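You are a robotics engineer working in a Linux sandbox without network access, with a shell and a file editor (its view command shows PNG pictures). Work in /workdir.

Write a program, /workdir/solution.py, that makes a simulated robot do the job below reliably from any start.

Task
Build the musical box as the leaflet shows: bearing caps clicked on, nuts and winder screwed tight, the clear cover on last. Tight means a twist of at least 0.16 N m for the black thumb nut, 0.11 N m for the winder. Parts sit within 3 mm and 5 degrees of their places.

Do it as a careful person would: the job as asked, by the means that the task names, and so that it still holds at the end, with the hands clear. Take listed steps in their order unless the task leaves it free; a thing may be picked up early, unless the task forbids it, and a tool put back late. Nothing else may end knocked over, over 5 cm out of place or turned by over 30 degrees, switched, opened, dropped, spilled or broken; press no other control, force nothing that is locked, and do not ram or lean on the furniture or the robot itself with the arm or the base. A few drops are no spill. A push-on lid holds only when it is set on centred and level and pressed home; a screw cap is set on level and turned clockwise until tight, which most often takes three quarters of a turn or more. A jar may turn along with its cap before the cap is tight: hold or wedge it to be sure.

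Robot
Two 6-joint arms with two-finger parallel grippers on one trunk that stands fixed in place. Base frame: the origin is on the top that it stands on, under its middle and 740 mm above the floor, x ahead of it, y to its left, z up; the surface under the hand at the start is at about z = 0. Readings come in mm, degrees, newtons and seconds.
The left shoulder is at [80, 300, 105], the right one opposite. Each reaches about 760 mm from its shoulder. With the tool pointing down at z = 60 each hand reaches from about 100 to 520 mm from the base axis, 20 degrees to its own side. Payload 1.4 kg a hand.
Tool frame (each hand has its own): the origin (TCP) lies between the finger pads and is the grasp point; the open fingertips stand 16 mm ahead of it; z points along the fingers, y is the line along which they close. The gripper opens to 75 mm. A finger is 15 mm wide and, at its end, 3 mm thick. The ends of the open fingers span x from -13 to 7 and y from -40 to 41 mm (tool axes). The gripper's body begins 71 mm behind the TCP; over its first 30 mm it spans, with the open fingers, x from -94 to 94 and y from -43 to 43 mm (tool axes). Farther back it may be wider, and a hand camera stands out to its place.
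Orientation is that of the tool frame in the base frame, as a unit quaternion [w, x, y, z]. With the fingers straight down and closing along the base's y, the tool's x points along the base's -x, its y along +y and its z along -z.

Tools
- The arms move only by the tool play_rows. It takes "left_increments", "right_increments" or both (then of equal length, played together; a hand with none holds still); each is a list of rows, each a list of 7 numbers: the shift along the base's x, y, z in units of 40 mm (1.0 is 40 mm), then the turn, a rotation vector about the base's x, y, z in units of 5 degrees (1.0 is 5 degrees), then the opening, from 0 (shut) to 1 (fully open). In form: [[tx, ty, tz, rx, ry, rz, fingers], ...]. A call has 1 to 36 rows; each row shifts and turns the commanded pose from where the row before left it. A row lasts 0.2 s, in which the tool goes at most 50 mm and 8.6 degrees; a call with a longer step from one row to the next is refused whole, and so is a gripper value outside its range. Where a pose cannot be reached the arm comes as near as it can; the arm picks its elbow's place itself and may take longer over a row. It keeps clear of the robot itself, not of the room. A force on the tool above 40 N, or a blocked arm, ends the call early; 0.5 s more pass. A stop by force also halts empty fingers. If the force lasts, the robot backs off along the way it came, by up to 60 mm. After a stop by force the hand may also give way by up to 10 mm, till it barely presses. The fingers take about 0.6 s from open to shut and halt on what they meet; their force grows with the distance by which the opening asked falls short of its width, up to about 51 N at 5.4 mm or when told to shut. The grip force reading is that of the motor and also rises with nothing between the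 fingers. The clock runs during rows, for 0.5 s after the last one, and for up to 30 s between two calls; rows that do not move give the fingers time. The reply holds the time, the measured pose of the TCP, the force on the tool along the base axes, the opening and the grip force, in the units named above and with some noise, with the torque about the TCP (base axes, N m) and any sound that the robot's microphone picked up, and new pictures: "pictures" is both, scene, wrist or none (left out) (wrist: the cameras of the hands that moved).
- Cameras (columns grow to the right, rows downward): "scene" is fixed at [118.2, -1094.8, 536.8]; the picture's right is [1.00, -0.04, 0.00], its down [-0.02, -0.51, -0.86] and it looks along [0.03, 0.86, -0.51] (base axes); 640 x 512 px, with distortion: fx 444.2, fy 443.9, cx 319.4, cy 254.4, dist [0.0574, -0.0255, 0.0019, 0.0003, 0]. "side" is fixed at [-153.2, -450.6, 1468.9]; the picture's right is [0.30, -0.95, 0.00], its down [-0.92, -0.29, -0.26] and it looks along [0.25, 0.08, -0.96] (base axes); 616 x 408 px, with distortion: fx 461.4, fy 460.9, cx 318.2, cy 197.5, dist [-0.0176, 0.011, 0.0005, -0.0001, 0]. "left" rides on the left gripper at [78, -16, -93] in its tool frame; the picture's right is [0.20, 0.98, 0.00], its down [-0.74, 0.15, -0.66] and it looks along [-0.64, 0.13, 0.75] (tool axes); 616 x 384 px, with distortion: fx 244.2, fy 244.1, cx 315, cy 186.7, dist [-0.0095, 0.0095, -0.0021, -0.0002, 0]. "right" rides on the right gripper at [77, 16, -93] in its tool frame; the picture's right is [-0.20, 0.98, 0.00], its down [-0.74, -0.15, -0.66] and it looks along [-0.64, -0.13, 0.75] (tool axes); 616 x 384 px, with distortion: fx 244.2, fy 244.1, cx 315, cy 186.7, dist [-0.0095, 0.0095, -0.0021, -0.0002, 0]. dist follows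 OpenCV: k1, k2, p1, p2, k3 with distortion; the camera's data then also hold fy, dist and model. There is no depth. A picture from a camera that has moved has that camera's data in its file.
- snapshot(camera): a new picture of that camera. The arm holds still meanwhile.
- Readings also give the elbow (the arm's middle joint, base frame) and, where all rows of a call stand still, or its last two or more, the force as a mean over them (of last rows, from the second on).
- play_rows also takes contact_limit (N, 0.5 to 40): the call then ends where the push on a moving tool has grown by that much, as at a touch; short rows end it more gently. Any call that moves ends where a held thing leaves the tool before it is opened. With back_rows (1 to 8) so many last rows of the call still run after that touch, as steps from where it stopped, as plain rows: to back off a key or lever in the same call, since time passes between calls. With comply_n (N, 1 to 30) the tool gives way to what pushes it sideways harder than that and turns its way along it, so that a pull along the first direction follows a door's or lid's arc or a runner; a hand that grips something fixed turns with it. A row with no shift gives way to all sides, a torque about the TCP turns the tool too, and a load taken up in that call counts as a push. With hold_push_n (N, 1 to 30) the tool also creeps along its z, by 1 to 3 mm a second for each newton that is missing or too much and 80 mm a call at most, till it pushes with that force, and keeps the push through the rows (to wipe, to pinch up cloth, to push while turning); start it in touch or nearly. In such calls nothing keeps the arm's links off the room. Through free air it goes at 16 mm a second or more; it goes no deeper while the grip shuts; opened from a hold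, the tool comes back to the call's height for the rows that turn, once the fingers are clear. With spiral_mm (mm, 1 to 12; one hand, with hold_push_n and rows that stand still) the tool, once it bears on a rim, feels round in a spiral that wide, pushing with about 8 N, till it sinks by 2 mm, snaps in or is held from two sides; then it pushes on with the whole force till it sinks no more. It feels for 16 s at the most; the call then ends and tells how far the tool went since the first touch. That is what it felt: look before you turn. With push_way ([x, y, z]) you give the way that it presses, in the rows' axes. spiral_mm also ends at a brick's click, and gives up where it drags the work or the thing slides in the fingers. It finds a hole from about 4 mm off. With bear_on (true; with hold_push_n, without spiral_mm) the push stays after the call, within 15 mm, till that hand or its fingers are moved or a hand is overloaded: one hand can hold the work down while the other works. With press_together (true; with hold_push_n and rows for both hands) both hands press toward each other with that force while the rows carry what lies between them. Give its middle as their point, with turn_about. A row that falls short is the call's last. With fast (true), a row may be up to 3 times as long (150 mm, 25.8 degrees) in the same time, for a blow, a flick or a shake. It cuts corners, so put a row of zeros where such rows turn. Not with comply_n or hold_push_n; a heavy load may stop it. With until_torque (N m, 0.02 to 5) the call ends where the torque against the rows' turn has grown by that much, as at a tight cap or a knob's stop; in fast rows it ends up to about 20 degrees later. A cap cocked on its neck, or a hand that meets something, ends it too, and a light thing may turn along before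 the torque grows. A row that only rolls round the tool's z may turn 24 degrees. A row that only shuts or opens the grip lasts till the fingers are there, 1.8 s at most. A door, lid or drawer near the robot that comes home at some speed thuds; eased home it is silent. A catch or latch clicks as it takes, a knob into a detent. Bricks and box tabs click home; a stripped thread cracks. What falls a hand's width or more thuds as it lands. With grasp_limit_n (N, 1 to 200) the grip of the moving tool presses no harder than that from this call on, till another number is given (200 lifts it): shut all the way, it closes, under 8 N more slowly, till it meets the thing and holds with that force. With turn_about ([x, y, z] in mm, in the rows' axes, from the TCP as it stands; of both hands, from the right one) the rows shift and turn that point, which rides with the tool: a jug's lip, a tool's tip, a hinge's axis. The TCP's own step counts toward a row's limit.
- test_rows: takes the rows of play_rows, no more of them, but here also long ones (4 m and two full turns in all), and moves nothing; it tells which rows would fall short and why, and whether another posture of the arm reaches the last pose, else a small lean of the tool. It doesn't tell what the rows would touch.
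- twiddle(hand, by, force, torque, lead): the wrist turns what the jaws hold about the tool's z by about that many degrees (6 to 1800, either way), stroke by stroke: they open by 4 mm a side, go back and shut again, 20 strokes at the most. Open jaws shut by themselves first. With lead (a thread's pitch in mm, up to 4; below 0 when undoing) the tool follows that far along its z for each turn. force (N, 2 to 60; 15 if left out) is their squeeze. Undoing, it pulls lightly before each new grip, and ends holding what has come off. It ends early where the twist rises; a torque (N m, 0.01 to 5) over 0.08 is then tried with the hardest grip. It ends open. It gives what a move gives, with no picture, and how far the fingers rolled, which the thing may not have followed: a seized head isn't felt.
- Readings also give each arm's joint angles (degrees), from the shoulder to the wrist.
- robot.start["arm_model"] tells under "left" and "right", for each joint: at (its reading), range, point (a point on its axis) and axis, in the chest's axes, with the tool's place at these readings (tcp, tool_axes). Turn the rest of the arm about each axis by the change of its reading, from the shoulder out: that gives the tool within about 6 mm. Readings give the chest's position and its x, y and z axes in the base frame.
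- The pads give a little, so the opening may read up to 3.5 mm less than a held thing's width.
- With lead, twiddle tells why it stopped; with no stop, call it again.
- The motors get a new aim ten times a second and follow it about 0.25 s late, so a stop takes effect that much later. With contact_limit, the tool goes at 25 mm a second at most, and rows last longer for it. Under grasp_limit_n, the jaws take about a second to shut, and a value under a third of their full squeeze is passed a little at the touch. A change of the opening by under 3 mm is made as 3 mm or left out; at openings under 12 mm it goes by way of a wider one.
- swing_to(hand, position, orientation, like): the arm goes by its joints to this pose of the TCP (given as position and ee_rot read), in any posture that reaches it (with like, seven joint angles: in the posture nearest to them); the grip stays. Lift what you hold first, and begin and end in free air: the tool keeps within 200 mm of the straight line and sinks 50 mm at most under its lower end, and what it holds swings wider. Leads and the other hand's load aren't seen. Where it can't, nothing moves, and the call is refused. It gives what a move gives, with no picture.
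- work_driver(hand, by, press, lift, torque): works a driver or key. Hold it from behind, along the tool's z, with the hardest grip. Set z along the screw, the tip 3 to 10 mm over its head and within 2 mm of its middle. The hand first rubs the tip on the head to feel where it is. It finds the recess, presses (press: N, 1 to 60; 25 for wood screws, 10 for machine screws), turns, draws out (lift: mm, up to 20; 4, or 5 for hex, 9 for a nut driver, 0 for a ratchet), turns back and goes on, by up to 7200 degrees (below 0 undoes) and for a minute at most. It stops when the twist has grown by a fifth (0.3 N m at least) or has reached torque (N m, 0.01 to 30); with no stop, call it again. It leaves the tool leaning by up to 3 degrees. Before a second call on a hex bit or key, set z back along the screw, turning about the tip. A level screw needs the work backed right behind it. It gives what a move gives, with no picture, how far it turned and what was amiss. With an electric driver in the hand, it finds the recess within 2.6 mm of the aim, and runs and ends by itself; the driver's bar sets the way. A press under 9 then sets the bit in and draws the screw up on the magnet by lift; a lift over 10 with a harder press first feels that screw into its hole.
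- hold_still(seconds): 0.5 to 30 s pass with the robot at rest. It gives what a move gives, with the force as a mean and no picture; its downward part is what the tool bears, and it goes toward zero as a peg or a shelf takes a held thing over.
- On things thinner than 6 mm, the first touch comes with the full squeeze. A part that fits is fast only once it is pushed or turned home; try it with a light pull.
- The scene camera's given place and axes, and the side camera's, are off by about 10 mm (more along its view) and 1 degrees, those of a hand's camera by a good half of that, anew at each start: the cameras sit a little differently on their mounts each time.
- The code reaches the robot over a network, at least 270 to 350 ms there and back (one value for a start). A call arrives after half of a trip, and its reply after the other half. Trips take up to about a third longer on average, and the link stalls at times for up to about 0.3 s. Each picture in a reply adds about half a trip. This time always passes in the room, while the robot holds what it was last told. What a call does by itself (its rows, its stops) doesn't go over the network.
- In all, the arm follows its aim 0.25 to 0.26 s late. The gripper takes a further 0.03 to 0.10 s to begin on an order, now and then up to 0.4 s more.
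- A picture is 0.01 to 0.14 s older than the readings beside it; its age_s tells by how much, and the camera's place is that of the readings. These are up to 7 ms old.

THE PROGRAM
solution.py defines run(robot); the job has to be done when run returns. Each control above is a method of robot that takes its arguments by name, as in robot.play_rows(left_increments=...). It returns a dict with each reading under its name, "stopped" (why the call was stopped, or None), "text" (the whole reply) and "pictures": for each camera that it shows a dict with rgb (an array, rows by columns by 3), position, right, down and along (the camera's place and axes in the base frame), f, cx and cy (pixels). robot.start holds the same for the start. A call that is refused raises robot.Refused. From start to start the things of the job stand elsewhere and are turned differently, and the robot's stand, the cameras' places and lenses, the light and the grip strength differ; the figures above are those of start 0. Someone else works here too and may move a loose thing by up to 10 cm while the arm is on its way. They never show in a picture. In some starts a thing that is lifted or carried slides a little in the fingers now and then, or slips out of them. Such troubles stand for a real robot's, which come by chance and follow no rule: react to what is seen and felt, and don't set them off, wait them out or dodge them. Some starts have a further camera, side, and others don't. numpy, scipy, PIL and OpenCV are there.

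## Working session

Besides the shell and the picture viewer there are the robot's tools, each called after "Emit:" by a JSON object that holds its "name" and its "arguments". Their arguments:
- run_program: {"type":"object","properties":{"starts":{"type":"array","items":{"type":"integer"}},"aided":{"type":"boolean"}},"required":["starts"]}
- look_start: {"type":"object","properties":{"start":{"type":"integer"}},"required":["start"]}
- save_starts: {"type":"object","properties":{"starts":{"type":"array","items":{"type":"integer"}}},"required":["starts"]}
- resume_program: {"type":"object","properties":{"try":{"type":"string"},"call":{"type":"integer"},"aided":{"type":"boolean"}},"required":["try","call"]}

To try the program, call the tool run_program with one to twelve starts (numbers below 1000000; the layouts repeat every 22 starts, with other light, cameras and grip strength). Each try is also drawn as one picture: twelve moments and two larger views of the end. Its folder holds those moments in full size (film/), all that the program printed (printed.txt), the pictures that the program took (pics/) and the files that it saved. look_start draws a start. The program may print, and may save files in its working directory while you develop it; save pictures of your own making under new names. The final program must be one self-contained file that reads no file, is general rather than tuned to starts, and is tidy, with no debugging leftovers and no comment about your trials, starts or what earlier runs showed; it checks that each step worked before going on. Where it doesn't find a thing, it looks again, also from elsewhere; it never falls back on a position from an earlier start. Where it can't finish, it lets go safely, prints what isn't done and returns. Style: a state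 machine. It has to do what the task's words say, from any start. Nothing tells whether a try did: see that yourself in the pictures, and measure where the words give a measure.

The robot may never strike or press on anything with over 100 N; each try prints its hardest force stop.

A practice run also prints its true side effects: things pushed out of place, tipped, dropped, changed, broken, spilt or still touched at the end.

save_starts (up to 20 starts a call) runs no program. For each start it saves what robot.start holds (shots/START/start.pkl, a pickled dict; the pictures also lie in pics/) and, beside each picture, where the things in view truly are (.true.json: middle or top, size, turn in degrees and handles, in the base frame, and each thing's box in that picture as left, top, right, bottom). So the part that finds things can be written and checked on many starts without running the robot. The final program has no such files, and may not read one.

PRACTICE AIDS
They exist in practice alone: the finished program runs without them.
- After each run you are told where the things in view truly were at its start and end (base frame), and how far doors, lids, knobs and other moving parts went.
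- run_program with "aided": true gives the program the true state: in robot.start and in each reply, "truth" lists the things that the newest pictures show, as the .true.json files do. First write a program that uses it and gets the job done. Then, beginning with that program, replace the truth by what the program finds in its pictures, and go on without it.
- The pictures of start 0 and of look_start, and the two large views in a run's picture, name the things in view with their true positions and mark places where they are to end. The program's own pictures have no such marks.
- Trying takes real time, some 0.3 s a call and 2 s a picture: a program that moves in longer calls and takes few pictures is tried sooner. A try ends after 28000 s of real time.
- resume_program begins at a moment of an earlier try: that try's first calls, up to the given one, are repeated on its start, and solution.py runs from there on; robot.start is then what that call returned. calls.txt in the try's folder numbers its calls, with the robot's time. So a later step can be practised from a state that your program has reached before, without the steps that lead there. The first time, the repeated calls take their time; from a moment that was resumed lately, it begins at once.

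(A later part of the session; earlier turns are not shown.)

```bash
cd /workdir; grep -v -E "meas|wide" runs/022_start34/log.txt | sed -n '/== PRESS comb/,$p' | cut -c1-215 | sed 's/F \[.*gap/gap/' | head -150
```

```text
== PRESS comb  [call 166, setbacks 0, cpu 5, rss 189]
#168 t430 l n17 [-10.    9.2 -46.8   3.8   4.3 125.2] pictu=wrist -> p [226.8, 127.9, 106.4] gap 14.4 0.0  
#169 t432 l n2 [ 1.6 -1.4 -9.3  0.3 -0.1  0.4]  -> p [229.1, 125.8, 97.6] gap 14.4 0.0  
#170 t433 l n2 [-0.7  0.6 -1.5 -0.1 -0.3  0. ] conta=15.0 -> p [228.3, 125.7, 95.9] gap 14.4 0.1  
#171 t436 l n14 [  0.2   0.3 -24.2  -0.1  -0.1   0.2] conta=5.0 -> p [228.3, 126.1, 77.3] gap 14.4 0.1 STOP row 12 (left hand): the force on the tool changed by as much as was 
#172 t444 l n36 [-0.  0.  0.  0.  0.  0.] hold_=8 push_=[0, 0, -1] -> p [228.0, 126.0, 76.3] gap 14.4 0.0  
#173 t446 l n4 [-0.1  0.5 30.1 -0.  -0.   0. ] pictu=wrist -> p [227.5, 125.8, 102.3] gap 14.4 0.1  
== VERIFY comb  [call 173, setbacks 0, cpu 6, rss 189]
    insp [-0.11 -0.4   0.48 -0.09  0.67  0.14] [(0.73, np.float64(0.59), 0.93)]
    JUDGE NEXT_STEP [-0.11 -0.4   0.48] misfit [0.42 0.48 0.69]
== NEXT_STEP bar  [call 173, setbacks 0, cpu 7, rss 189]
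== LOCATE bar  [call 173, setbacks 0, cpu 7, rss 189]
== PLAN bar  [call 173, setbacks 0, cpu 7, rss 189]
#174 test 28 right hand would fall short: row 25, 26, 27, 28 (row 25: the arm would meet the other arm; short by 8.0 mm and 3.0 degrees; no clear posture reaches the last pose from here; it does with the tool turn
   leg GRASP right 2 [92. 64.  0.] part at [470.23 -74.56  12.05] cpu 0.6
== GRASP bar  [call 175, setbacks 0, cpu 7, rss 190]
#179 t452 l n10 [-52.8 338.   67.7  -3.3   0.1  67.6]  -> p [176.5, 465.7, 171.6] gap 14.4 0.1  
#181 t456 r n14 [ 310.3  390.9 -110.    13.     5.4  -23.8] pictu=wrist -> p [483.8, -74.6, 64.4] gap 31.5 0.1  
#182 t458 r n3 [ -1.    3.8 -20.5  -0.5   0.3  -0.2] pictu=wrist -> p [483.7, -69.7, 43.7] gap 31.5 0.1  
#183 t460 r n2 [-1.3 -1.1 -1.6  0.3  0.1  0.2] conta=15.0 -> p [481.8, -70.4, 39.8] gap 31.5 0.1  
#184 t462 r n3 [ 0.3 -0.4 -6.4  0.3 -0.2  0.1] conta=5.0 -> p [482.4, -70.4, 33.8] gap 31.5 0.1  
#185 t463 r n1 [0. 0. 0. 0. 0. 0.]  -> p [483.2, -70.0, 35.3] gap 16.7 60.0  
#186 t464 r n3 [ 0.  -0.1 30.  -0.   0.  -0. ] pictu=wrist -> p [484.0, -70.3, 64.9] gap 16.7 60.2  
== PLAN bar  [call 186, setbacks 0, cpu 9, rss 190]
   leg SET_DOWN right * [92. 64.  0.] part at [470.69 -72.81  43.63] cpu 0.5
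== SET_DOWN bar  [call 188, setbacks 0, cpu 9, rss 190]
#191 t472 r n16 [-386.3  144.3  -18.2   -3.5    0.7   67.5] pictu=wrist -> p [95.4, 70.9, 48.6] gap 16.7 60.5  
#192 t474 r n3 [  1.5   3.6 -18.1   0.3  -0.8  -0.2]  -> p [97.6, 76.7, 31.4] gap 16.7 60.1  
#193 t476 r n8 [ -0.8  -2.1 -12.8  -0.4  -0.3  -0.2] conta=4.0 -> p [96.1, 76.0, 24.9] gap 16.7 60.1 STOP row 5 (right hand): the force on the tool changed by as much as was
#194 t477 r n2 [0. 0. 0. 0. 0. 0.]  -> p [97.1, 76.8, 25.1] gap 27.7 0.0  
#195 t479 r n3 [ 0.3 -0.4 30.  -0.  -0.  -0. ] pictu=wrist -> p [99.0, 77.4, 53.9] gap 27.7 0.0  
== PLAN bar  [call 195, setbacks 0, cpu 12, rss 190]
#196 test 25 left hand would fall short: row 12, 13, 14, 15, 16, 17, 18, 19, 20, 21, 22, 23, 24, 25 (row 12: the arm would meet the other arm; short by 12.0 mm and 3.0 degrees; no clear posture reaches the last po
   leg GRASP left 0 last part at [91.79 65.75 -0.01] cpu 0.0
== GRASP bar  [call 196, setbacks 0, cpu 12, rss 190]
#199 t485 r n17 [  75.7 -541.2  116.1   -9.4   -3.9  -43. ]  -> p [175.6, -467.4, 171.6] gap 27.7 0.1  
#201 t489 l n14 [ -76.8 -413.9 -120.1    1.6    2.3  -63.1] pictu=wrist -> p [101.3, 52.6, 54.4] gap 31.5 0.0  
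#202 t491 l n3 [ -1.   -2.8 -24.3   0.2   0.3   0. ] pictu=wrist -> p [98.6, 49.7, 30.3] gap 31.5 0.0  
#203 t493 l n6 [  1.   -0.3 -16.8   0.4   0.4  -0.1] conta=5.0 pictu=wrist -> p [98.7, 49.7, 21.2] gap 31.5 0.1 STOP row 4 (left hand): the force on the tool changed by as mu
    feel [91.96 45.88  0.53] 0
#204 t495 l n2 [ 1.1 -0.1  0.1 -0.  -0.1 -0.1] conta=5.0 -> p [98.7, 49.3, 21.1] gap 31.2 0.1  
#205 t496 l n1 [0. 0. 0. 0. 0. 0.]  -> p [99.6, 49.6, 21.1] gap 16.7 60.1  
#206 t498 l n4 [ 0.4  0.7 30.2 -0.  -0.   0. ] pictu=wrist -> p [98.3, 48.0, 49.4] gap 16.7 60.1  
== PLAN bar  [call 206, setbacks 0, cpu 13, rss 190]
   leg INSERT left * last part at [90.34 62.15 28.08] cpu 0.0
== INSERT bar  [call 206, setbacks 0, cpu 14, rss 190]
#210 t502 l n13 [136.9  77.7  57.8   4.7 -10.4 -79.5] pictu=wrist -> p [236.5, 127.9, 128.7] gap 0.0 42.2 STOP row 12 (left hand): the held thing left the tool; the commanded
!! SETBACK it slipped out of the fingers @ play < follow < move < travel < insert < insert
== RECOVER bar  [call 210, setbacks 1, cpu 14, rss 190]
== LOCATE bar  [call 210, setbacks 1, cpu 14, rss 190]
== SEARCH bar  [call 210, setbacks 1, cpu 14, rss 190]
#212 t506 l n6 [-14.   19.8  44.1  -2.6   4.   39.6] pictu=wrist -> p [223.0, 147.4, 174.7] gap 0.0 42.4  
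#214 t511 l n10 [-66.9 -37.  -17.6  -8.  -19.4  59.4] pictu=wrist -> p [155.7, 111.1, 154.8] gap 0.0 41.7  
    spot [147.28 150.91   3.  ] 2 pics 0.2 s
#216 t515 l n11 [  9.2  12.6 -64.5   8.9  18.4 -69.4] pictu=wrist -> p [163.3, 122.9, 90.3] gap 0.0 42.5  
    spot [146.28 151.91   8.  ] 3 pics 0.0 s
#218 t520 l n13 [-10.   19.4   7.8  -8.8   2.1 -90. ] pictu=wrist -> p [155.6, 141.5, 99.3] gap 0.0 42.2  
    spot [147.28 150.91   5.  ] 4 pics 0.0 s
#220 t527 l n25 [  6.1   0.5  -3.4   7.6 -10.3 189.3] pictu=wrist -> p [161.5, 142.4, 94.9] gap 0.0 42.1  
    spot [148.28 145.91   2.  ] 5 pics 0.1 s
    SEEK True 16 guesses 5 s
        0.65 True [142.59 129.45   2.  ] up [0. 0. 1.]
        0.64 True [142.64 129.66   2.  ] up [ 0. -0.  1.]
        0.63 True [142.48 129.5    2.01] up [-0. -0.  1.]
        0.37 True [139.11 112.78   2.  ] up [ 0. -0.  1.]
== PLAN bar  [call 220, setbacks 1, cpu 24, rss 211]
   leg GRASP left 0 last part at [142.59 129.45   0.  ] cpu 0.1
== GRASP bar  [call 221, setbacks 1, cpu 24, rss 211]
#224 t538 l n19 [ -13.   -25.6  -44.6    6.9    8.1 -140.6] pictu=wrist -> p [146.9, 118.1, 51.1] gap 31.2 0.0  
#225 t540 l n3 [  1.4  -1.5 -21.9   0.3  -0.3  -0.8] pictu=wrist -> p [149.2, 115.2, 28.8] gap 31.2 0.1  
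#226 t542 l n2 [-0.5  1.4 -1.  -0.1 -0.2  0.3] conta=15.0 -> p [147.8, 116.8, 26.8] gap 31.2 0.0  
#227 t544 l n5 [  0.7  -0.5 -14.1  -0.3   0.2   0.2] conta=5.0 pictu=wrist -> p [148.6, 117.8, 19.5] gap 31.2 0.1 STOP row 5 (left hand): the force on the tool changed by as m
    feel [126.28 139.36  -0.51] 0
#228 t546 l n2 [-0.  -1.4  0.2  0.   0.2  0.2] conta=5.0 -> p [148.6, 116.8, 19.7] gap 31.2 0.0  
#229 t547 l n1 [0. 0. 0. 0. 0. 0.]  -> p [148.6, 116.4, 19.7] gap 16.7 60.4  
#230 t548 l n4 [ 0.3  0.7 30.2 -0.  -0.   0. ] pictu=wrist -> p [149.9, 116.9, 48.3] gap 16.7 60.0  
== PLAN bar  [call 230, setbacks 1, cpu 26, rss 211]
   leg INSERT left * last part at [144.17 129.1   28.06] cpu 0.0
== INSERT bar  [call 230, setbacks 1, cpu 26, rss 211]
#234 t554 l n12 [85.6  8.7 59.6  2.4 -0.5 12.1] pictu=wrist -> p [235.2, 125.5, 110.4] gap 16.7 60.0  
      off [-0.3  -0.39 32.11] tilt 0.4
#235 t556 l n4 [  0.3   0.8 -12.3   0.6   0.5   0.2] conta=8.0 pictu=wrist -> p [235.2, 126.4, 98.3] gap 16.7 60.4  
      off [-0.24  0.17 19.93] tilt 0.2
#236 t558 l n6 [ 0.4  0.1 -9.9 -0.1  0.3  0.1] conta=6.0 -> p [235.2, 127.1, 86.7] gap 16.7 59.6  
      off [-0.43  0.66  7.98] tilt 0.1
#237 t560 l n6 [ -0.   -0.2 -11.    0.    0.   -0. ] conta=6.0 -> p [235.0, 126.7, 79.6] gap 16.7 59.6 STOP row 6 (left hand): the force on the tool changed by as much as w
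      off [-0.6   0.43  0.92] tilt 0.1
#238 t562 l n2 [0. 0. 0. 0. 0. 0.]  -> p [234.9, 126.6, 79.6] gap 23.9 0.0  
#239 t563 l n4 [ 0.1  0.7 30.1  0.  -0.   0. ] pictu=wrist -> p [235.3, 126.9, 108.9] gap 23.9 0.1  
== VERIFY bar  [call 239, setbacks 1, cpu 28, rss 211]
    insp [-0.08 -0.44 -0.19  1.84 -0.08 -0.15] [(0.82, np.float64(0.49), 0.94)]
    JUDGE NEXT_STEP [ 0.08  0.44 -0.19] misfit [0.45 0.19 1.84]
== NEXT_STEP   [call 239, setbacks 1, cpu 28, rss 211]
== FINISH   [call 239, setbacks 0, cpu 28, rss 211]
#240 t566 l n5 [ 0.1  0.7 30.   0.  -0.   0. ]  -> p [235.5, 128.6, 139.0] gap 23.9 0.1  
#242 t571 l n18 [-60.8 335.2  31.   -0.9  -2.3 142.7]  -> p [174.4, 462.3, 169.3] gap 23.9 0.0  
```

```bash
cd /workdir && cat dev.json && wc -l src/*.py && ls runs | tail -12
```

```text
{"resume":{"34":"021_start34/marks/0160_verify.pkl","22":"021_start22/marks/0051_recover.pkl"},"patch":"job.steps=job.steps[:2 if job.step.name==\"comb\" else 1]"}
   158 src/a_geom.py
    99 src/b_shape.py
   215 src/c_models.py
   270 src/d_vision.py
   227 src/e_belief.py
   150 src/f_arm.py
   443 src/g_plan.py
   386 src/h_find.py
    97 src/i_eyes.py
   301 src/j_hands.py
   322 src/k_job.py
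  2668 total
018_start22
018_start23
019_start23
020_start23
020_start45
020_start46
020_start67
021_start22
021_start32
021_start34
022_start34
023_start22
```

```bash
cd /workdir && cat src/j_hands.py
```

```text
# ---------------------------------------------------------------- handling

TOUCH, CLICK_FORCES, SNUG, PROUD = 5.0, (14, 25, 37), 0.08, 1.2


class Hands:
    """What the two arms can do with the parts. aim is the arm and the tool's pose of the latest attempt."""

    def __init__(self, belief, eyes, room):
        self.belief, self.eyes, self.room, self.aim, self.hindered = belief, eyes, room, None, False

    def move(self, arm, posture, **options):
        arm.follow(self.room.way(arm, posture), **options)

    def park(self, arm):
        if not arm.at(PARKED):
            self.move(arm, PARKED, rest=0)

    def travel(self, arm, T, alone=True):
        """Takes the tool to T through free air. Returns the picture from there."""
        if alone:
            self.park(self.room.other(arm))
        posture = self.belief.reading_for(arm, T)
        if leeway(posture) < 1:
            raise Shortfall("the arm does not reach there")
        self.move(arm, posture, look=True)
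        return self.eyes.look(arm)

    def look_at(self, point, place, body, earlier):
        """One more picture of a point of a body, from elsewhere than the earlier ones, if it can by the arm that is at work."""
        eyes = [self.belief.camera(picture)[:3, 3] for picture in earlier]
        for arm in sorted(self.room.arms, key=lambda arm: -np.abs(arm.joints - PARKED).max()):
            T = self.room.viewpoint(arm, point, place, 0, eyes, body)
            if T is not None:
                self.aim = (arm, T)
                return self.travel(arm, T)
        return None

    def creep(self, arm, T):
        """Takes the tool straight on to T, where nothing should be in the way. Returns the picture from there."""
        arm.glide(T, 5, contact_limit=TOUCH + 3, look=True)
        return self.eyes.look(arm)

    def lift(self, arm, height=HOVER):
        with contextlib.suppress(Shortfall):
            arm.glide(raised(arm.tool, height), look=True)
        return self.eyes.look(arm)

    @staticmethod
    def align(arm, T, tolerance):
        """Works the joints' friction off, till the pads are in line with T."""
        for _ in range(3):
            if np.linalg.norm(apply(inv(T) @ arm.tool, PAD)[:2] - PAD[:2]) > tolerance:
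                arm.probe(T, 5, contact_limit=3 * TOUCH)

    def close_on(self, arm, body, leg):
        """Shuts the fingers; they draw the body into their middle, and leave it its other offsets."""
        off = twist_of(inv(arm.tool) @ self.belief.where(body) @ leg.twin @ leg.grip.tool)
        arm.grip(0)
        if not arm.holds(leg.grip.width):
            raise Setback("the fingers did not close on it")
        self.belief.put(body, twist(off * (1, 0, 1, 0, 1, 0)) @ inv(leg.grip.tool), IN_HAND, arm)
        arm.load, arm.grasp = body, leg.grip

    @staticmethod
    def let_go(arm, by=7.0):
        arm.load = None
        arm.grip(arm.gap + by, rest=2)

    def take(self, body, leg):
        arm, eyes = leg.arm, self.eyes

        def at(height):
            T = body.T @ leg.twin @ leg.grip.tool
            return shift(*height * way_out(T)) @ T

        self.aim, arm.opening = (arm, at(0)), leg.grip.opening
        picture = self.travel(arm, at(HOVER))
        self.belief.loosen(body, ON_TABLE)
        eyes.watch(picture, body)
        eyes.see_around(picture, apply(at(0), PAD), 70, body)
        if Bulk(arm, at(0), arm.opening).clearance(self.room.obstacles(body)) < self.room.margin - 1.5:
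            raise Setback("there is no room for the fingers")
        tips = apply(at(0), fingertips(arm.opening))
        floor = tips[:, 2].min()
        above = min(HOVER - 8, apply(body.T, body.shape.corners)[:, 2].max() + 5 - floor)
        arm.glide(at(above), look=True)
        eyes.watch(eyes.look(arm), body)
        try:
            self.align(arm, at(above - 1), 1.2)
            if floor < 4.5 and not self.room.ground(tips, body).any():
                self.feel_table(arm, at(-floor - 7))
                eyes.watch(eyes.look(arm), body)
            if arm.probe(at(0), 5, contact_limit=TOUCH) and arm.tool[2, 3] > at(2.5)[2, 3]:
                raise Setback("the fingers met something on their way down")
            self.close_on(arm, body, leg)
        except Setback:
            self.belief.lose(body)
            raise
        eyes.see_load(self.lift(arm, HOVER if floor < 25 else 1.5 * HOVER), body)

    def feel_table(self, arm, T):
        touched = arm.probe(T, 4, contact_limit=TOUCH, look=True)
        tip = lowest(arm.tool, fingertips(arm.gap))
        if touched and tip[2] > 5:
            raise Setback("the fingers met something on their way down")
        if touched:
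            self.belief.feel(arm, tip, 0)

    def set_down(self, body, leg):
        """Puts the held body on the table. If it touches too early at two places running, it hangs lower than is believed."""
        arm, belief = body.holder, self.belief

        def at(height):
            return raised(leg.release @ inv(body.T), height)

        self.aim = (arm, at(0))
        if self.eyes.see_load(self.travel(arm, at(20)), body) and not self.hindered:
            arm.glide(at(4), 10)
        arm.probe(at(-8), 2, contact_limit=TOUCH - 1)
        off = belief.where(body)[:3, 3] - leg.release[:3, 3]
        self.hindered = off[2] > 3 and not self.hindered
        if self.hindered:
            raise Setback("something is in the way of putting it down")
        belief.put(body, shift(*off[:2]) @ leg.rest, ON_TABLE)
        self.let_go(arm, 11)
        self.eyes.watch(self.lift(arm), body)

    def hand_over(self, body, leg):
        giver, taker, belief = body.holder, leg.arm, self.belief

        def at(back):
            return belief.where(body) @ leg.twin @ leg.grip.tool @ shift(z=-back)

        self.aim = (giver, leg.release @ inv(body.T))
        self.eyes.see_load(self.travel(*self.aim), body)
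        taker.opening = leg.grip.opening
        picture = self.travel(taker, at(STAND_OFF), alone=False)
        held = body.T
        try:
            belief.loosen(body, variance(*[1.5] * 6))
            self.eyes.see_lying(picture, body)
            self.eyes.see_lying(self.creep(taker, at(18)), body)
            self.align(taker, at(16), 0.8)
            taker.glide(at(0), 4, contact_limit=TOUCH)
            self.close_on(taker, body, leg)
        except Setback:
            belief.put(body, held, IN_HAND, giver)
            taker.grip(leg.grip.opening)
            taker.glide(taker.tool @ shift(z=-STAND_OFF))
            raise
        self.let_go(giver)
        giver.glide(giver.tool @ shift(z=-STAND_OFF))
        self.park(giver)
        self.eyes.see_load(self.eyes.look(taker), body)

    def insert(self, body, step, leg):
        """Brings the held body down into its place and lets it go there. Tells if it has yet to be screwed or pressed down."""
        arm, belief, eyes = body.holder, self.belief, self.eyes
        seat = inv(belief.base.T) @ leg.rest

        def at(height, x=0.0, y=step.beside):
            return belief.base.T @ shift(x, y, height) @ seat @ inv(body.T)

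        def off():
            return (inv(belief.base.T) @ belief.where(body) - seat)[:3, 3]

        def room_at(height):
            return Bulk(arm, at(height), arm.gap + 5).clearance(self.room.obstacles(), least=2)

        def check(picture):
            return np.array([eyes.see_load(picture, body), eyes.see_base(picture)])

        def sink(height):
            """Goes straight down. Tells if the part was caught before that height."""
            return arm.probe(raised(arm.tool, height - off()[2]), 2.5, contact_limit=TOUCH + 1) and off()[2] > max(height + 2.2, enough)

        self.aim, enough = (arm, at(step.drop)), step.drop + 2.6
        belief.loosen(belief.base, NUDGED)
        seen = check(self.travel(arm, at(step.over)))
        if room_at(step.drop) < self.room.margin - 2.5:
            raise Setback("the hand has no room there")
        self.align(arm, at(step.over - 1), 1.2)
        load_seen, base_seen = seen | check(self.creep(arm, at(step.entry + 5)))
        if not load_seen:
            arm.grasp = Grip(arm.grasp.tool, arm.grasp.width, fitting=False)
        if not (load_seen and base_seen):
            raise Setback("the way into its place is not to be seen")
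        bottom = next((height for height in np.arange(step.drop) if room_at(height) > 0.5), step.drop)
        bottom = bottom if bottom > 6 else -3
        inside = max(bottom, step.entry - 5)
        self.align(arm, at(step.entry + 3), 0.5)
        caught = arm.probe(at(inside), 2, contact_limit=TOUCH + 1) and off()[2] > inside + 2.2
        for x, width in ((1.5, 4), (-1.5, 4), (3, 6), (-3, 8)):
            if caught and step.clicks:
                arm.glide(at(step.entry + 3, x), 4)
                self.align(arm, at(step.entry + 2, x), 0.6)
            elif caught:
                arm.play(rest=2, hold_push_n=TOUCH + 1, spiral_mm=width, push_way=[0, 0, -1])
            caught = off()[2] > max(bottom, 0) + 1.5 and sink(bottom)
            if not caught:
                break
        if off()[2] > enough or np.linalg.norm(off()[:2]) > (2.6 if step.clicks else 5):
            raise Setback("it does not go in")
        if step.clicks:
            self.push_home(arm, step)
            if not arm.clicks and not arm.probe(at(step.entry + 5), 2, contact_limit=2 * TOUCH):
                raise Setback("it does not click")
        elif step.beside:
            arm.probe(at(off()[2], y=-step.beside), 1, contact_limit=2 * TOUCH)
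        elif bottom < 0 and off()[2] > PROUD and not step.thread:
            arm.jiggle(2)
        left_high = off()[2] > PROUD and not step.clicks and (step.thread or KINDS[body.name].presses)
        belief.seat(body, raised(seat, off()[2]) if left_high else seat)
        self.let_go(arm)
        return left_high

    @staticmethod
    def push_home(arm, step):
        """Pushes down harder and harder, till there is a click."""
        for force in CLICK_FORCES:
            if not arm.clicks:
                arm.probe(raised(arm.tool, -step.drop - 8 - force / 2), 2, contact_limit=force)

    def press(self, body, step):
        """Presses a part that stands proud down with the fingertips."""
        seen, seated = (apply(T, body.shape.corners)[:, 2].max() for T in (body.seat, step.seat))
        self.belief.seat(body, step.seat)
        leg = next(picks(self.room, body, KINDS[body.name].twins, KINDS[body.name].presses), None)
        if leg is None:
            raise Setback("no hand can press it down")
        arm = leg.arm

        def at(height):
            return raised(self.belief.where(body) @ leg.twin @ leg.grip.tool, height)

        self.aim, arm.opening, arm.clicks = (arm, at(0)), leg.grip.opening, 0
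        self.eyes.see_base(self.travel(arm, at(HOVER)))
        arm.glide(at(seen - seated + 8))
        self.align(arm, at(seen - seated + 7), 0.8)
        arm.probe(at(-5), 2, contact_limit=TOUCH)
        if step.clicks:
            self.push_home(arm, step)
        else:
            arm.jiggle(3)
        return arm

    def screw(self, body, step):
        """Turns a part down its thread, stroke by stroke, till two slow strokes in a row meet its full twist."""
        belief, thread = self.belief, step.thread
        arm, grip, low, high = self.room.stroke(body, belief.base.T @ step.seat)
        height, yaw = body.seat[2, 3] - step.seat[2, 3], bearing(body.seat[:, 0])

        def at(turned, above):
            return raised(belief.base.T @ step.seat @ turn(2, turned) @ grip.tool, above)

        def swing(start, end, per_row, sinking):
            yaws = np.linspace(start, end, math.ceil(abs(end - start) / per_row + 1e-6) + 1)[1:]
            return [arm.reading_for(at(y, height - sinking * (0.5 + (start - y) / 360 * thread.pitch))) for y in yaws]

        yaw = high - (high - yaw) % thread.period
        self.aim, arm.opening = (arm, at(yaw, height)), grip.opening
        self.eyes.see_base(self.travel(arm, at(yaw, height + HOVER)))
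        self.eyes.see_base(self.creep(arm, at(yaw, height + 13)))
        self.align(arm, at(yaw, height + 12), 0.8)
        arm.glide(at(yaw, height), 5, contact_limit=TOUCH)
        arm.grip(0)
        origin, stops = None, 0
        for _ in range(30):
            if not arm.holds(grip.width):
                raise Setback("the fingers did not close on it")
            stroke = swing(yaw, max(low, yaw - 80), 2.5, True) if stops else swing(yaw, low, 7.5, True)
            stopped = arm.play(stroke, origin=origin, until_torque=thread.torque if stops else SNUG, then=grip.opening)
            reached = high + 20 - (high + 20 - bearing((inv(at(0, 0) @ inv(grip.tool)) @ arm.tool @ inv(grip.tool))[:, 0])) % 360
            height = max(-0.5, height - (yaw - reached) / 360 * thread.pitch)
            body.seat, stops = raised(step.seat @ turn(2, reached), height), stops + 1 if stopped else 0
            if stopped:
                arm.grip(grip.opening)
                if "torque" not in stopped:
                    raise Setback("the hand met something while turning it")
            if stops == 3:
                return arm
            yaw = high - (high - reached) % thread.period
            back = swing(reached, yaw, 22, False)
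            if arm.play(back, 2, origin=None if stopped else stroke[-1], then=0, fast=True):
                raise Setback("the hand met something while turning back")
            origin = back[-1]
        raise Setback("it does not get tight")

    def back_off(self, arm):
        """Gets an arm clear after a setback; it keeps its load, and lets go of anything else."""
        if arm.load is None and arm.opening == 0 and arm.gap > 1.5:
            self.let_go(arm, 12)
        heights = [height for height in (HOVER, HOVER / 2) if self.room.freedom(arm, raised(arm.tool, height)) > 2]
        if heights and (arm.tool[2, 3] < 125 or Bulk(arm, arm.tool, arm.gap, arm.load).clearance(self.room.obstacles()) < 15):
            with contextlib.suppress(Shortfall):
                arm.probe(raised(arm.tool, heights[0]), 8)
        elif arm.load is not None:
            arm.play()
```

```bash
cd /workdir && cat src/k_job.py
```

```text
# ---------------------------------------------------------------- the job

SWEEPS = {"right": [polar(azimuth, 140, 170) for azimuth in (-100, -50, 0, 50, 100)] + [polar(azimuth, 330, 135) for azimuth in (70, 40, 5, -35)],
          "left": [polar(azimuth, 190, 170) for azimuth in (45, 85)]}
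LARGE, MOST_SETBACKS = ("cover", "comb", "bar", "cylinder", "barrel"), 14
TOLERANCE = np.array([3.0, 3.0, 5.0])

State = enum.Enum("State", "SURVEY CALIBRATE FIND_BASE NEXT_STEP LOCATE SEARCH PLAN GRASP HAND_OVER SET_DOWN INSERT SCREW PRESS VERIFY "
                           "RECOVER FINISH DONE")


def close_up(body):
    """The place before the tool at which a body shows large and whole."""
    return 25, 35 + min(body.shape.radius, 70)


class Progress:
    """How one step of the leaflet has gone so far."""

    def __init__(self):
        self.setbacks = self.searches = self.detours = self.presses = self.faults = 0
        self.fastened, self.trouble = False, None


class Job:
    """The state machine. Each state is a method that returns the next state; a setback leads to RECOVER."""

    def __init__(self, robot):
        self.belief = belief = Belief()
        self.arms = [Arm(name, robot, belief) for name in ("right", "left")]
        self.eyes = Eyes(belief)
        self.room = Room(belief, self.arms, self.eyes.table)
        self.hands = Hands(belief, self.eyes, self.room)
        belief.base = belief.add("base", BASE)
        self.leaflet, self.comb_rest, self.cylinder_rest = (belief.add(name, LOOKS[name].shape) for name in ("leaflet", "comb rest", "cylinder rest"))
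        self.parts = [belief.add(step.name, KINDS[step.name].shape) for step in STEPS]
        self.steps, self.progress, self.calibrated = list(STEPS), Progress(), False
        self.part = self.leg = self.arm = None

    def run(self, state=State.SURVEY):
        while state is not State.DONE:
            try:
                state = getattr(self, state.name.lower())()
            except Exception as trouble:
                self.progress.trouble, state = trouble, State.RECOVER
                self.progress.setbacks += 1

    @property
    def step(self):
        return self.steps[0]

    # ---- looking round

    def sweep(self, arm, shifted=0):
        """Pictures of the table from an arm's side; each further sweep takes them from other places."""
        self.hands.park(self.room.other(arm))
        pictures, arm.opening = [], 0.0
        for posture in SWEEPS[arm.name]:
            self.hands.move(arm, posture + np.array([-9 * (shifted % 3), 0, 0, 0, 0, 20 * (-1) ** shifted]) * (shifted > 0), look=True)
            pictures.append(self.eyes.look(arm))
        return pictures

    def among_parts(self, places):
        """Which of some places are those where the kit's parts may lie."""
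        base = self.belief.base.T
        return self.eyes.table.holds(places) & (places[:, 1] < base[1, 3] + 130) & (places[:, 0] < base[0, 3] + 250)

    def find_parts(self, pictures):
        """Looks for the large things first, as they hide the small ones."""
        self.eyes.find([part for part in self.parts if part.name in LARGE], pictures, self.among_parts)
        comb, cylinder = (next(part.T for part in self.parts if part.name == name) for name in ("comb", "cylinder"))
        for rest, T, offset in ((self.comb_rest, comb, 20), (self.cylinder_rest, cylinder, 0)):
            if rest.T is None and T is not None:
                self.eyes.try_at(rest, flat(*apply(T, (offset, 0, 0))[:2], 0, bearing(T[:, 0])), pictures)
        self.eyes.find([self.comb_rest, self.cylinder_rest], pictures, self.among_parts)
        self.eyes.find(self.parts, pictures, self.among_parts)

    def survey(self):
        belief, eyes = self.belief, self.eyes
        for arm in self.arms:
            if arm.gap > FULL_GAP - 2:
                belief.see_fingers(arm.picture())
        pictures = [picture for arm in self.arms[::-1] for picture in self.sweep(arm, self.progress.setbacks)]
        eyes.find([belief.base], pictures, lambda places: places[:, 0] > -60)
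        if belief.base.T is None:
            raise Setback("the base is not to be seen")
        for picture in pictures:
            eyes.table.note(picture)
        eyes.find([self.leaflet], pictures, lambda places: places[:, 0] > belief.base.T[0, 3] + 200)
        self.find_parts(pictures)
        if self.leaflet.T is None:
            edge = max(apply(body.T, body.shape.corners)[:, 0].max() for body in belief.placed())
            belief.put(self.leaflet, shift(edge + 15, belief.base.T[1, 3] - 200), ON_TABLE)
        self.leaflet.shape = LEAFLET_WALL
        self.room.fixtures.append((NEIGHBOURS, shift(*belief.base.T[:2, 3])))
        return State.CALIBRATE

    def calibrate(self):
        """Each arm looks at the base with its wrist turned in several ways, which tells how far off its readings are."""
        for arm in self.arms:
            seen = 0
            for y, roll in ((-45, -70), (45, -20), (-45, 30), (45, 75), (0, -45), (0, 50)):
                point = apply(self.belief.base.T, (-10, y * arm.side, 40))
                T = self.room.viewpoint(arm, point, (-20, 100), roll, body=self.belief.base) if seen < 4 else None
                if T is not None:
                    self.hands.aim = (arm, T)
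                    picture = self.hands.travel(arm, T)
                    seen += self.eyes.see_base(picture)
                    self.eyes.find([part for part in self.parts if part.name == "cover"], [picture], self.among_parts)
        self.calibrated = True
        return State.NEXT_STEP

    def find_base(self):
        """Looks for the base, which does not show where it was."""
        base, was = self.belief.base, self.belief.base.T
        pictures = [picture for arm in self.arms if arm.load is None for picture in self.sweep(arm, self.progress.setbacks)]
        self.belief.lose(base)
        self.eyes.find([base], pictures, lambda places: np.linalg.norm(places - base.last, axis=1) < 160)
        if base.T is None:
            self.belief.put(base, was, ON_TABLE)
        self.eyes.misses = 0
        return self.resume()

    # ---- one step of the leaflet

    def next_step(self):
        self.part, self.progress, self.room.margin = None, Progress(), 1.0
        self.room.mishaps.clear()
        return State.LOCATE if self.steps else State.FINISH

    def locate(self):
        """Chooses the part for the step. One that has just been lost is sought first."""
        loose = [part for part in self.parts if part.name == self.step.name and part.seat is None]
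        known = [part for part in loose if part.T is not None]
        if self.part is not None and self.part.T is None and self.progress.searches < 2:
            return State.SEARCH
        if self.part not in known or self.progress.setbacks % 4 == 3:
            self.part = next((part for part in known if part is not self.part), (known or loose)[0])
        return State.PLAN if known else State.SEARCH

    def search(self):
        """Looks for the part round the place where it was lost, or else all over the table and then round where it shows."""
        part, progress, seeker = self.part, self.progress, Seeker(self.room, self.part)
        progress.searches += 1
        if part.last is not None and progress.searches % 2:
            pictures, points = [], seeker.places(part.last[:2] - 220, part.last[:2] + 220, 5)
            for _ in range(2 if progress.searches == 1 else 3):
                self.look_again(part.last * (1, 1, 0), (-10, 125 + min(part.shape.radius, 70)), pictures, 150)
        else:
            pictures = [picture for arm in self.arms for picture in self.sweep(arm, progress.searches)]
            points = seeker.places((-60, -740), (600, 400), 6)
            self.eyes.find(self.parts, pictures, self.among_parts)
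            if part.T is not None and part.last is not None:
                self.belief.lose(part)
                return State.SEARCH
        clues, passed = [Clues(self.room, picture, part) for picture in pictures if part.T is None], []
        while part.T is None and len(passed) < 3 and (point := seeker.spot(clues, points, passed)) is not None:
            passed.append(point)
            self.look_closely(seeker, point, clues)
        self.eyes.find([part], pictures, self.among_parts)
        if part.T is None:
            raise Setback("it is not to be found")
        progress.searches, seen = 0, inv(self.belief.base.T) @ part.T
        if self.begun(seen):
            self.belief.seat(part, seen)
            return self.judge(seen)
        return State.PLAN

    def look_again(self, point, place, pictures, reach):
        """Adds a picture of a point to some others, and measures the things within some reach of it. Tells if it could."""
        picture = self.hands.look_at(point, place, self.part, pictures)
        if picture is not None:
            self.eyes.see_around(picture, point, reach, self.part)
            pictures.append(picture)
        return picture is not None

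    def look_closely(self, seeker, point, clues):
        """Looks at a likely point from three sides, and enters the part if it is there."""
        pictures, close = [], []
        while len(pictures) < 3 and self.look_again(point, close_up(self.part), pictures, 40 + seeker.outer):
            close.append(Clues(self.room, pictures[-1], self.part))
            point = seeker.spot(clues + close, voxels(point - 25, point + 25, 2).reshape(-1, 3))
            if point is None:
                return
        seeker.enter(close if len(close) > 1 else clues + close, point)

    def plan(self):
        part, holder, room = self.part, self.part.holder, self.room
        if holder is None:
            self.leg = first_pick(room, part, self.step)
            if self.leg is None:
                room.margin, self.progress.presses = max(0.0, room.margin - 0.5), 0
                self.belief.lose(part)
                raise Setback("no hand can pick it up")
            return State.GRASP
        self.leg = next(iter(Route(room, part, self.step).legs), None)
        if self.leg is not None:
            return State.INSERT if self.leg.last else State.SET_DOWN
        if holder.grasp not in KINDS[part.name].grips:
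            self.leg = meeting(room, holder, part, Grip(inv(part.T), holder.grasp.width))
            if self.leg is not None:
                return State.HAND_OVER
        self.leg, room.margin = way_down(room, part), max(0.0, room.margin - 0.5)
        return State.SET_DOWN

    def grasp(self):
        self.hands.take(self.part, self.leg)
        return State.PLAN

    def hand_over(self):
        self.hands.hand_over(self.part, self.leg)
        return State.PLAN

    def set_down(self):
        self.hands.set_down(self.part, self.leg)
        self.progress.detours += 1
        if self.progress.detours > 4:
            raise Setback("no hand can take it to its place")
        return State.PLAN

    def insert(self):
        self.arm, self.progress.presses = self.part.holder, 0
        self.arm.clicks = 0
        left_high = self.hands.insert(self.part, self.step, self.leg)
        self.progress.fastened = self.step.clicks and self.arm.clicks > 0
        self.hands.lift(self.arm)
        return State.SCREW if self.step.thread else State.PRESS if left_high else State.VERIFY

    def screw(self):
        self.arm = self.hands.screw(self.part, self.step)
        self.progress.fastened = True
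        self.hands.lift(self.arm)
        return State.VERIFY

    def press(self):
        self.progress.presses += 1
        self.arm = self.hands.press(self.part, self.step)
        self.progress.fastened |= self.step.clicks and self.arm.clicks > 0
        self.hands.lift(self.arm)
        return State.VERIFY

    def verify(self):
        """Looks, if need be from several sides, where the part sits."""
        part, views = self.part, []
        seen = self.eyes.inspect(self.eyes.look(self.arm or self.arms[0]), part, views)
        while len(views) < 4 and (seen is None or (self.step.misfit(seen) / TOLERANCE).max() > 0.35 + 0.1 * len(views)):
            picture = self.hands.look_at(apply(self.belief.where(part), part.shape.centre), close_up(part), part, [view[0] for view in views])
            if picture is None:
                break
            seen = self.eyes.inspect(picture, part, views)
        if seen is None and not self.progress.fastened:
            self.belief.lose(part)
            raise Setback("it is not to be seen in its place")
        return self.judge(part.seat if seen is None else seen)

    def begun(self, seen):
        """Whether a part that is seen at some pose on the base has at least begun to go into its seat."""
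        return (self.step.misfit(seen) < (4, self.step.entry, 20)).all()

    def judge(self, seen):
        """Ends the step if the part, seen at some pose on the base, sits well and is fast. Else tells what to do about it."""
        part, step, progress = self.part, self.step, self.progress
        presses = KINDS[part.name].presses and progress.presses < 3
        fast = progress.fastened or not (step.thread or step.clicks and presses)
        well = (step.misfit(seen) / TOLERANCE).max() < min(1.0, (0.6 if presses else 0.8) + 0.1 * progress.faults)
        if fast and well or progress.fastened and progress.faults > 1:
            self.belief.seat(part, step.seat @ turn(2, bearing(seen[:, 0]) - bearing(step.seat[:, 0]) if step.axis is Z else 0))
            self.belief.merge(part)
            self.steps.pop(0)
            return State.NEXT_STEP
        progress.faults += 1
        if progress.fastened and not (step.thread or presses):
            return State.VERIFY
        if progress.fastened or self.begun(seen) and (step.thread or presses):
            self.belief.seat(part, seen)
            return State.SCREW if step.thread else State.PRESS
        self.belief.put(part, self.belief.base.T @ seen, ON_BASE / 4)
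        raise Setback("it does not sit in its place")

    # ---- when something goes wrong, and at the end

    def recover(self):
        if self.hands.aim is not None and not isinstance(self.progress.trouble, Slip):
            self.room.mishaps.append(self.hands.aim)
        self.hands.aim = None
        if self.progress.setbacks > MOST_SETBACKS:
            return State.FINISH
        for arm in self.arms:
            self.hands.back_off(arm)
        return State.FIND_BASE if self.calibrated and self.eyes.misses > 2 else self.resume()

    def resume(self):
        """The state with which the work goes on."""
        if not self.calibrated:
            return State.SURVEY if self.leaflet.shape is LEAFLET else State.CALIBRATE
        if self.part is not None and self.part.seat is not None:
            return State.VERIFY
        return State.PLAN if self.part is not None and self.part.holder else State.LOCATE

    def finish(self):
        """Puts down what a hand still holds, takes both hands away and tells how things stand."""
        for arm in self.arms:
            for action in (self.hands.back_off, self.unload, self.unload, self.hands.park):
                try:
                    action(arm)
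                except Exception as trouble:
                    print(f"While the {arm.name} arm got clear: {trouble}.")
        if self.steps:
            print(f"Not done: {', '.join(step.name for step in self.steps)}. Stopped at the {self.step.name}: {self.progress.trouble}.")
        else:
            print("The musical box is built.")
        return State.DONE

    def unload(self, arm):
        if arm.load is not None:
            self.hands.set_down(arm.load, way_down(self.room, arm.load))


def run(robot):
    Job(robot).run()
```

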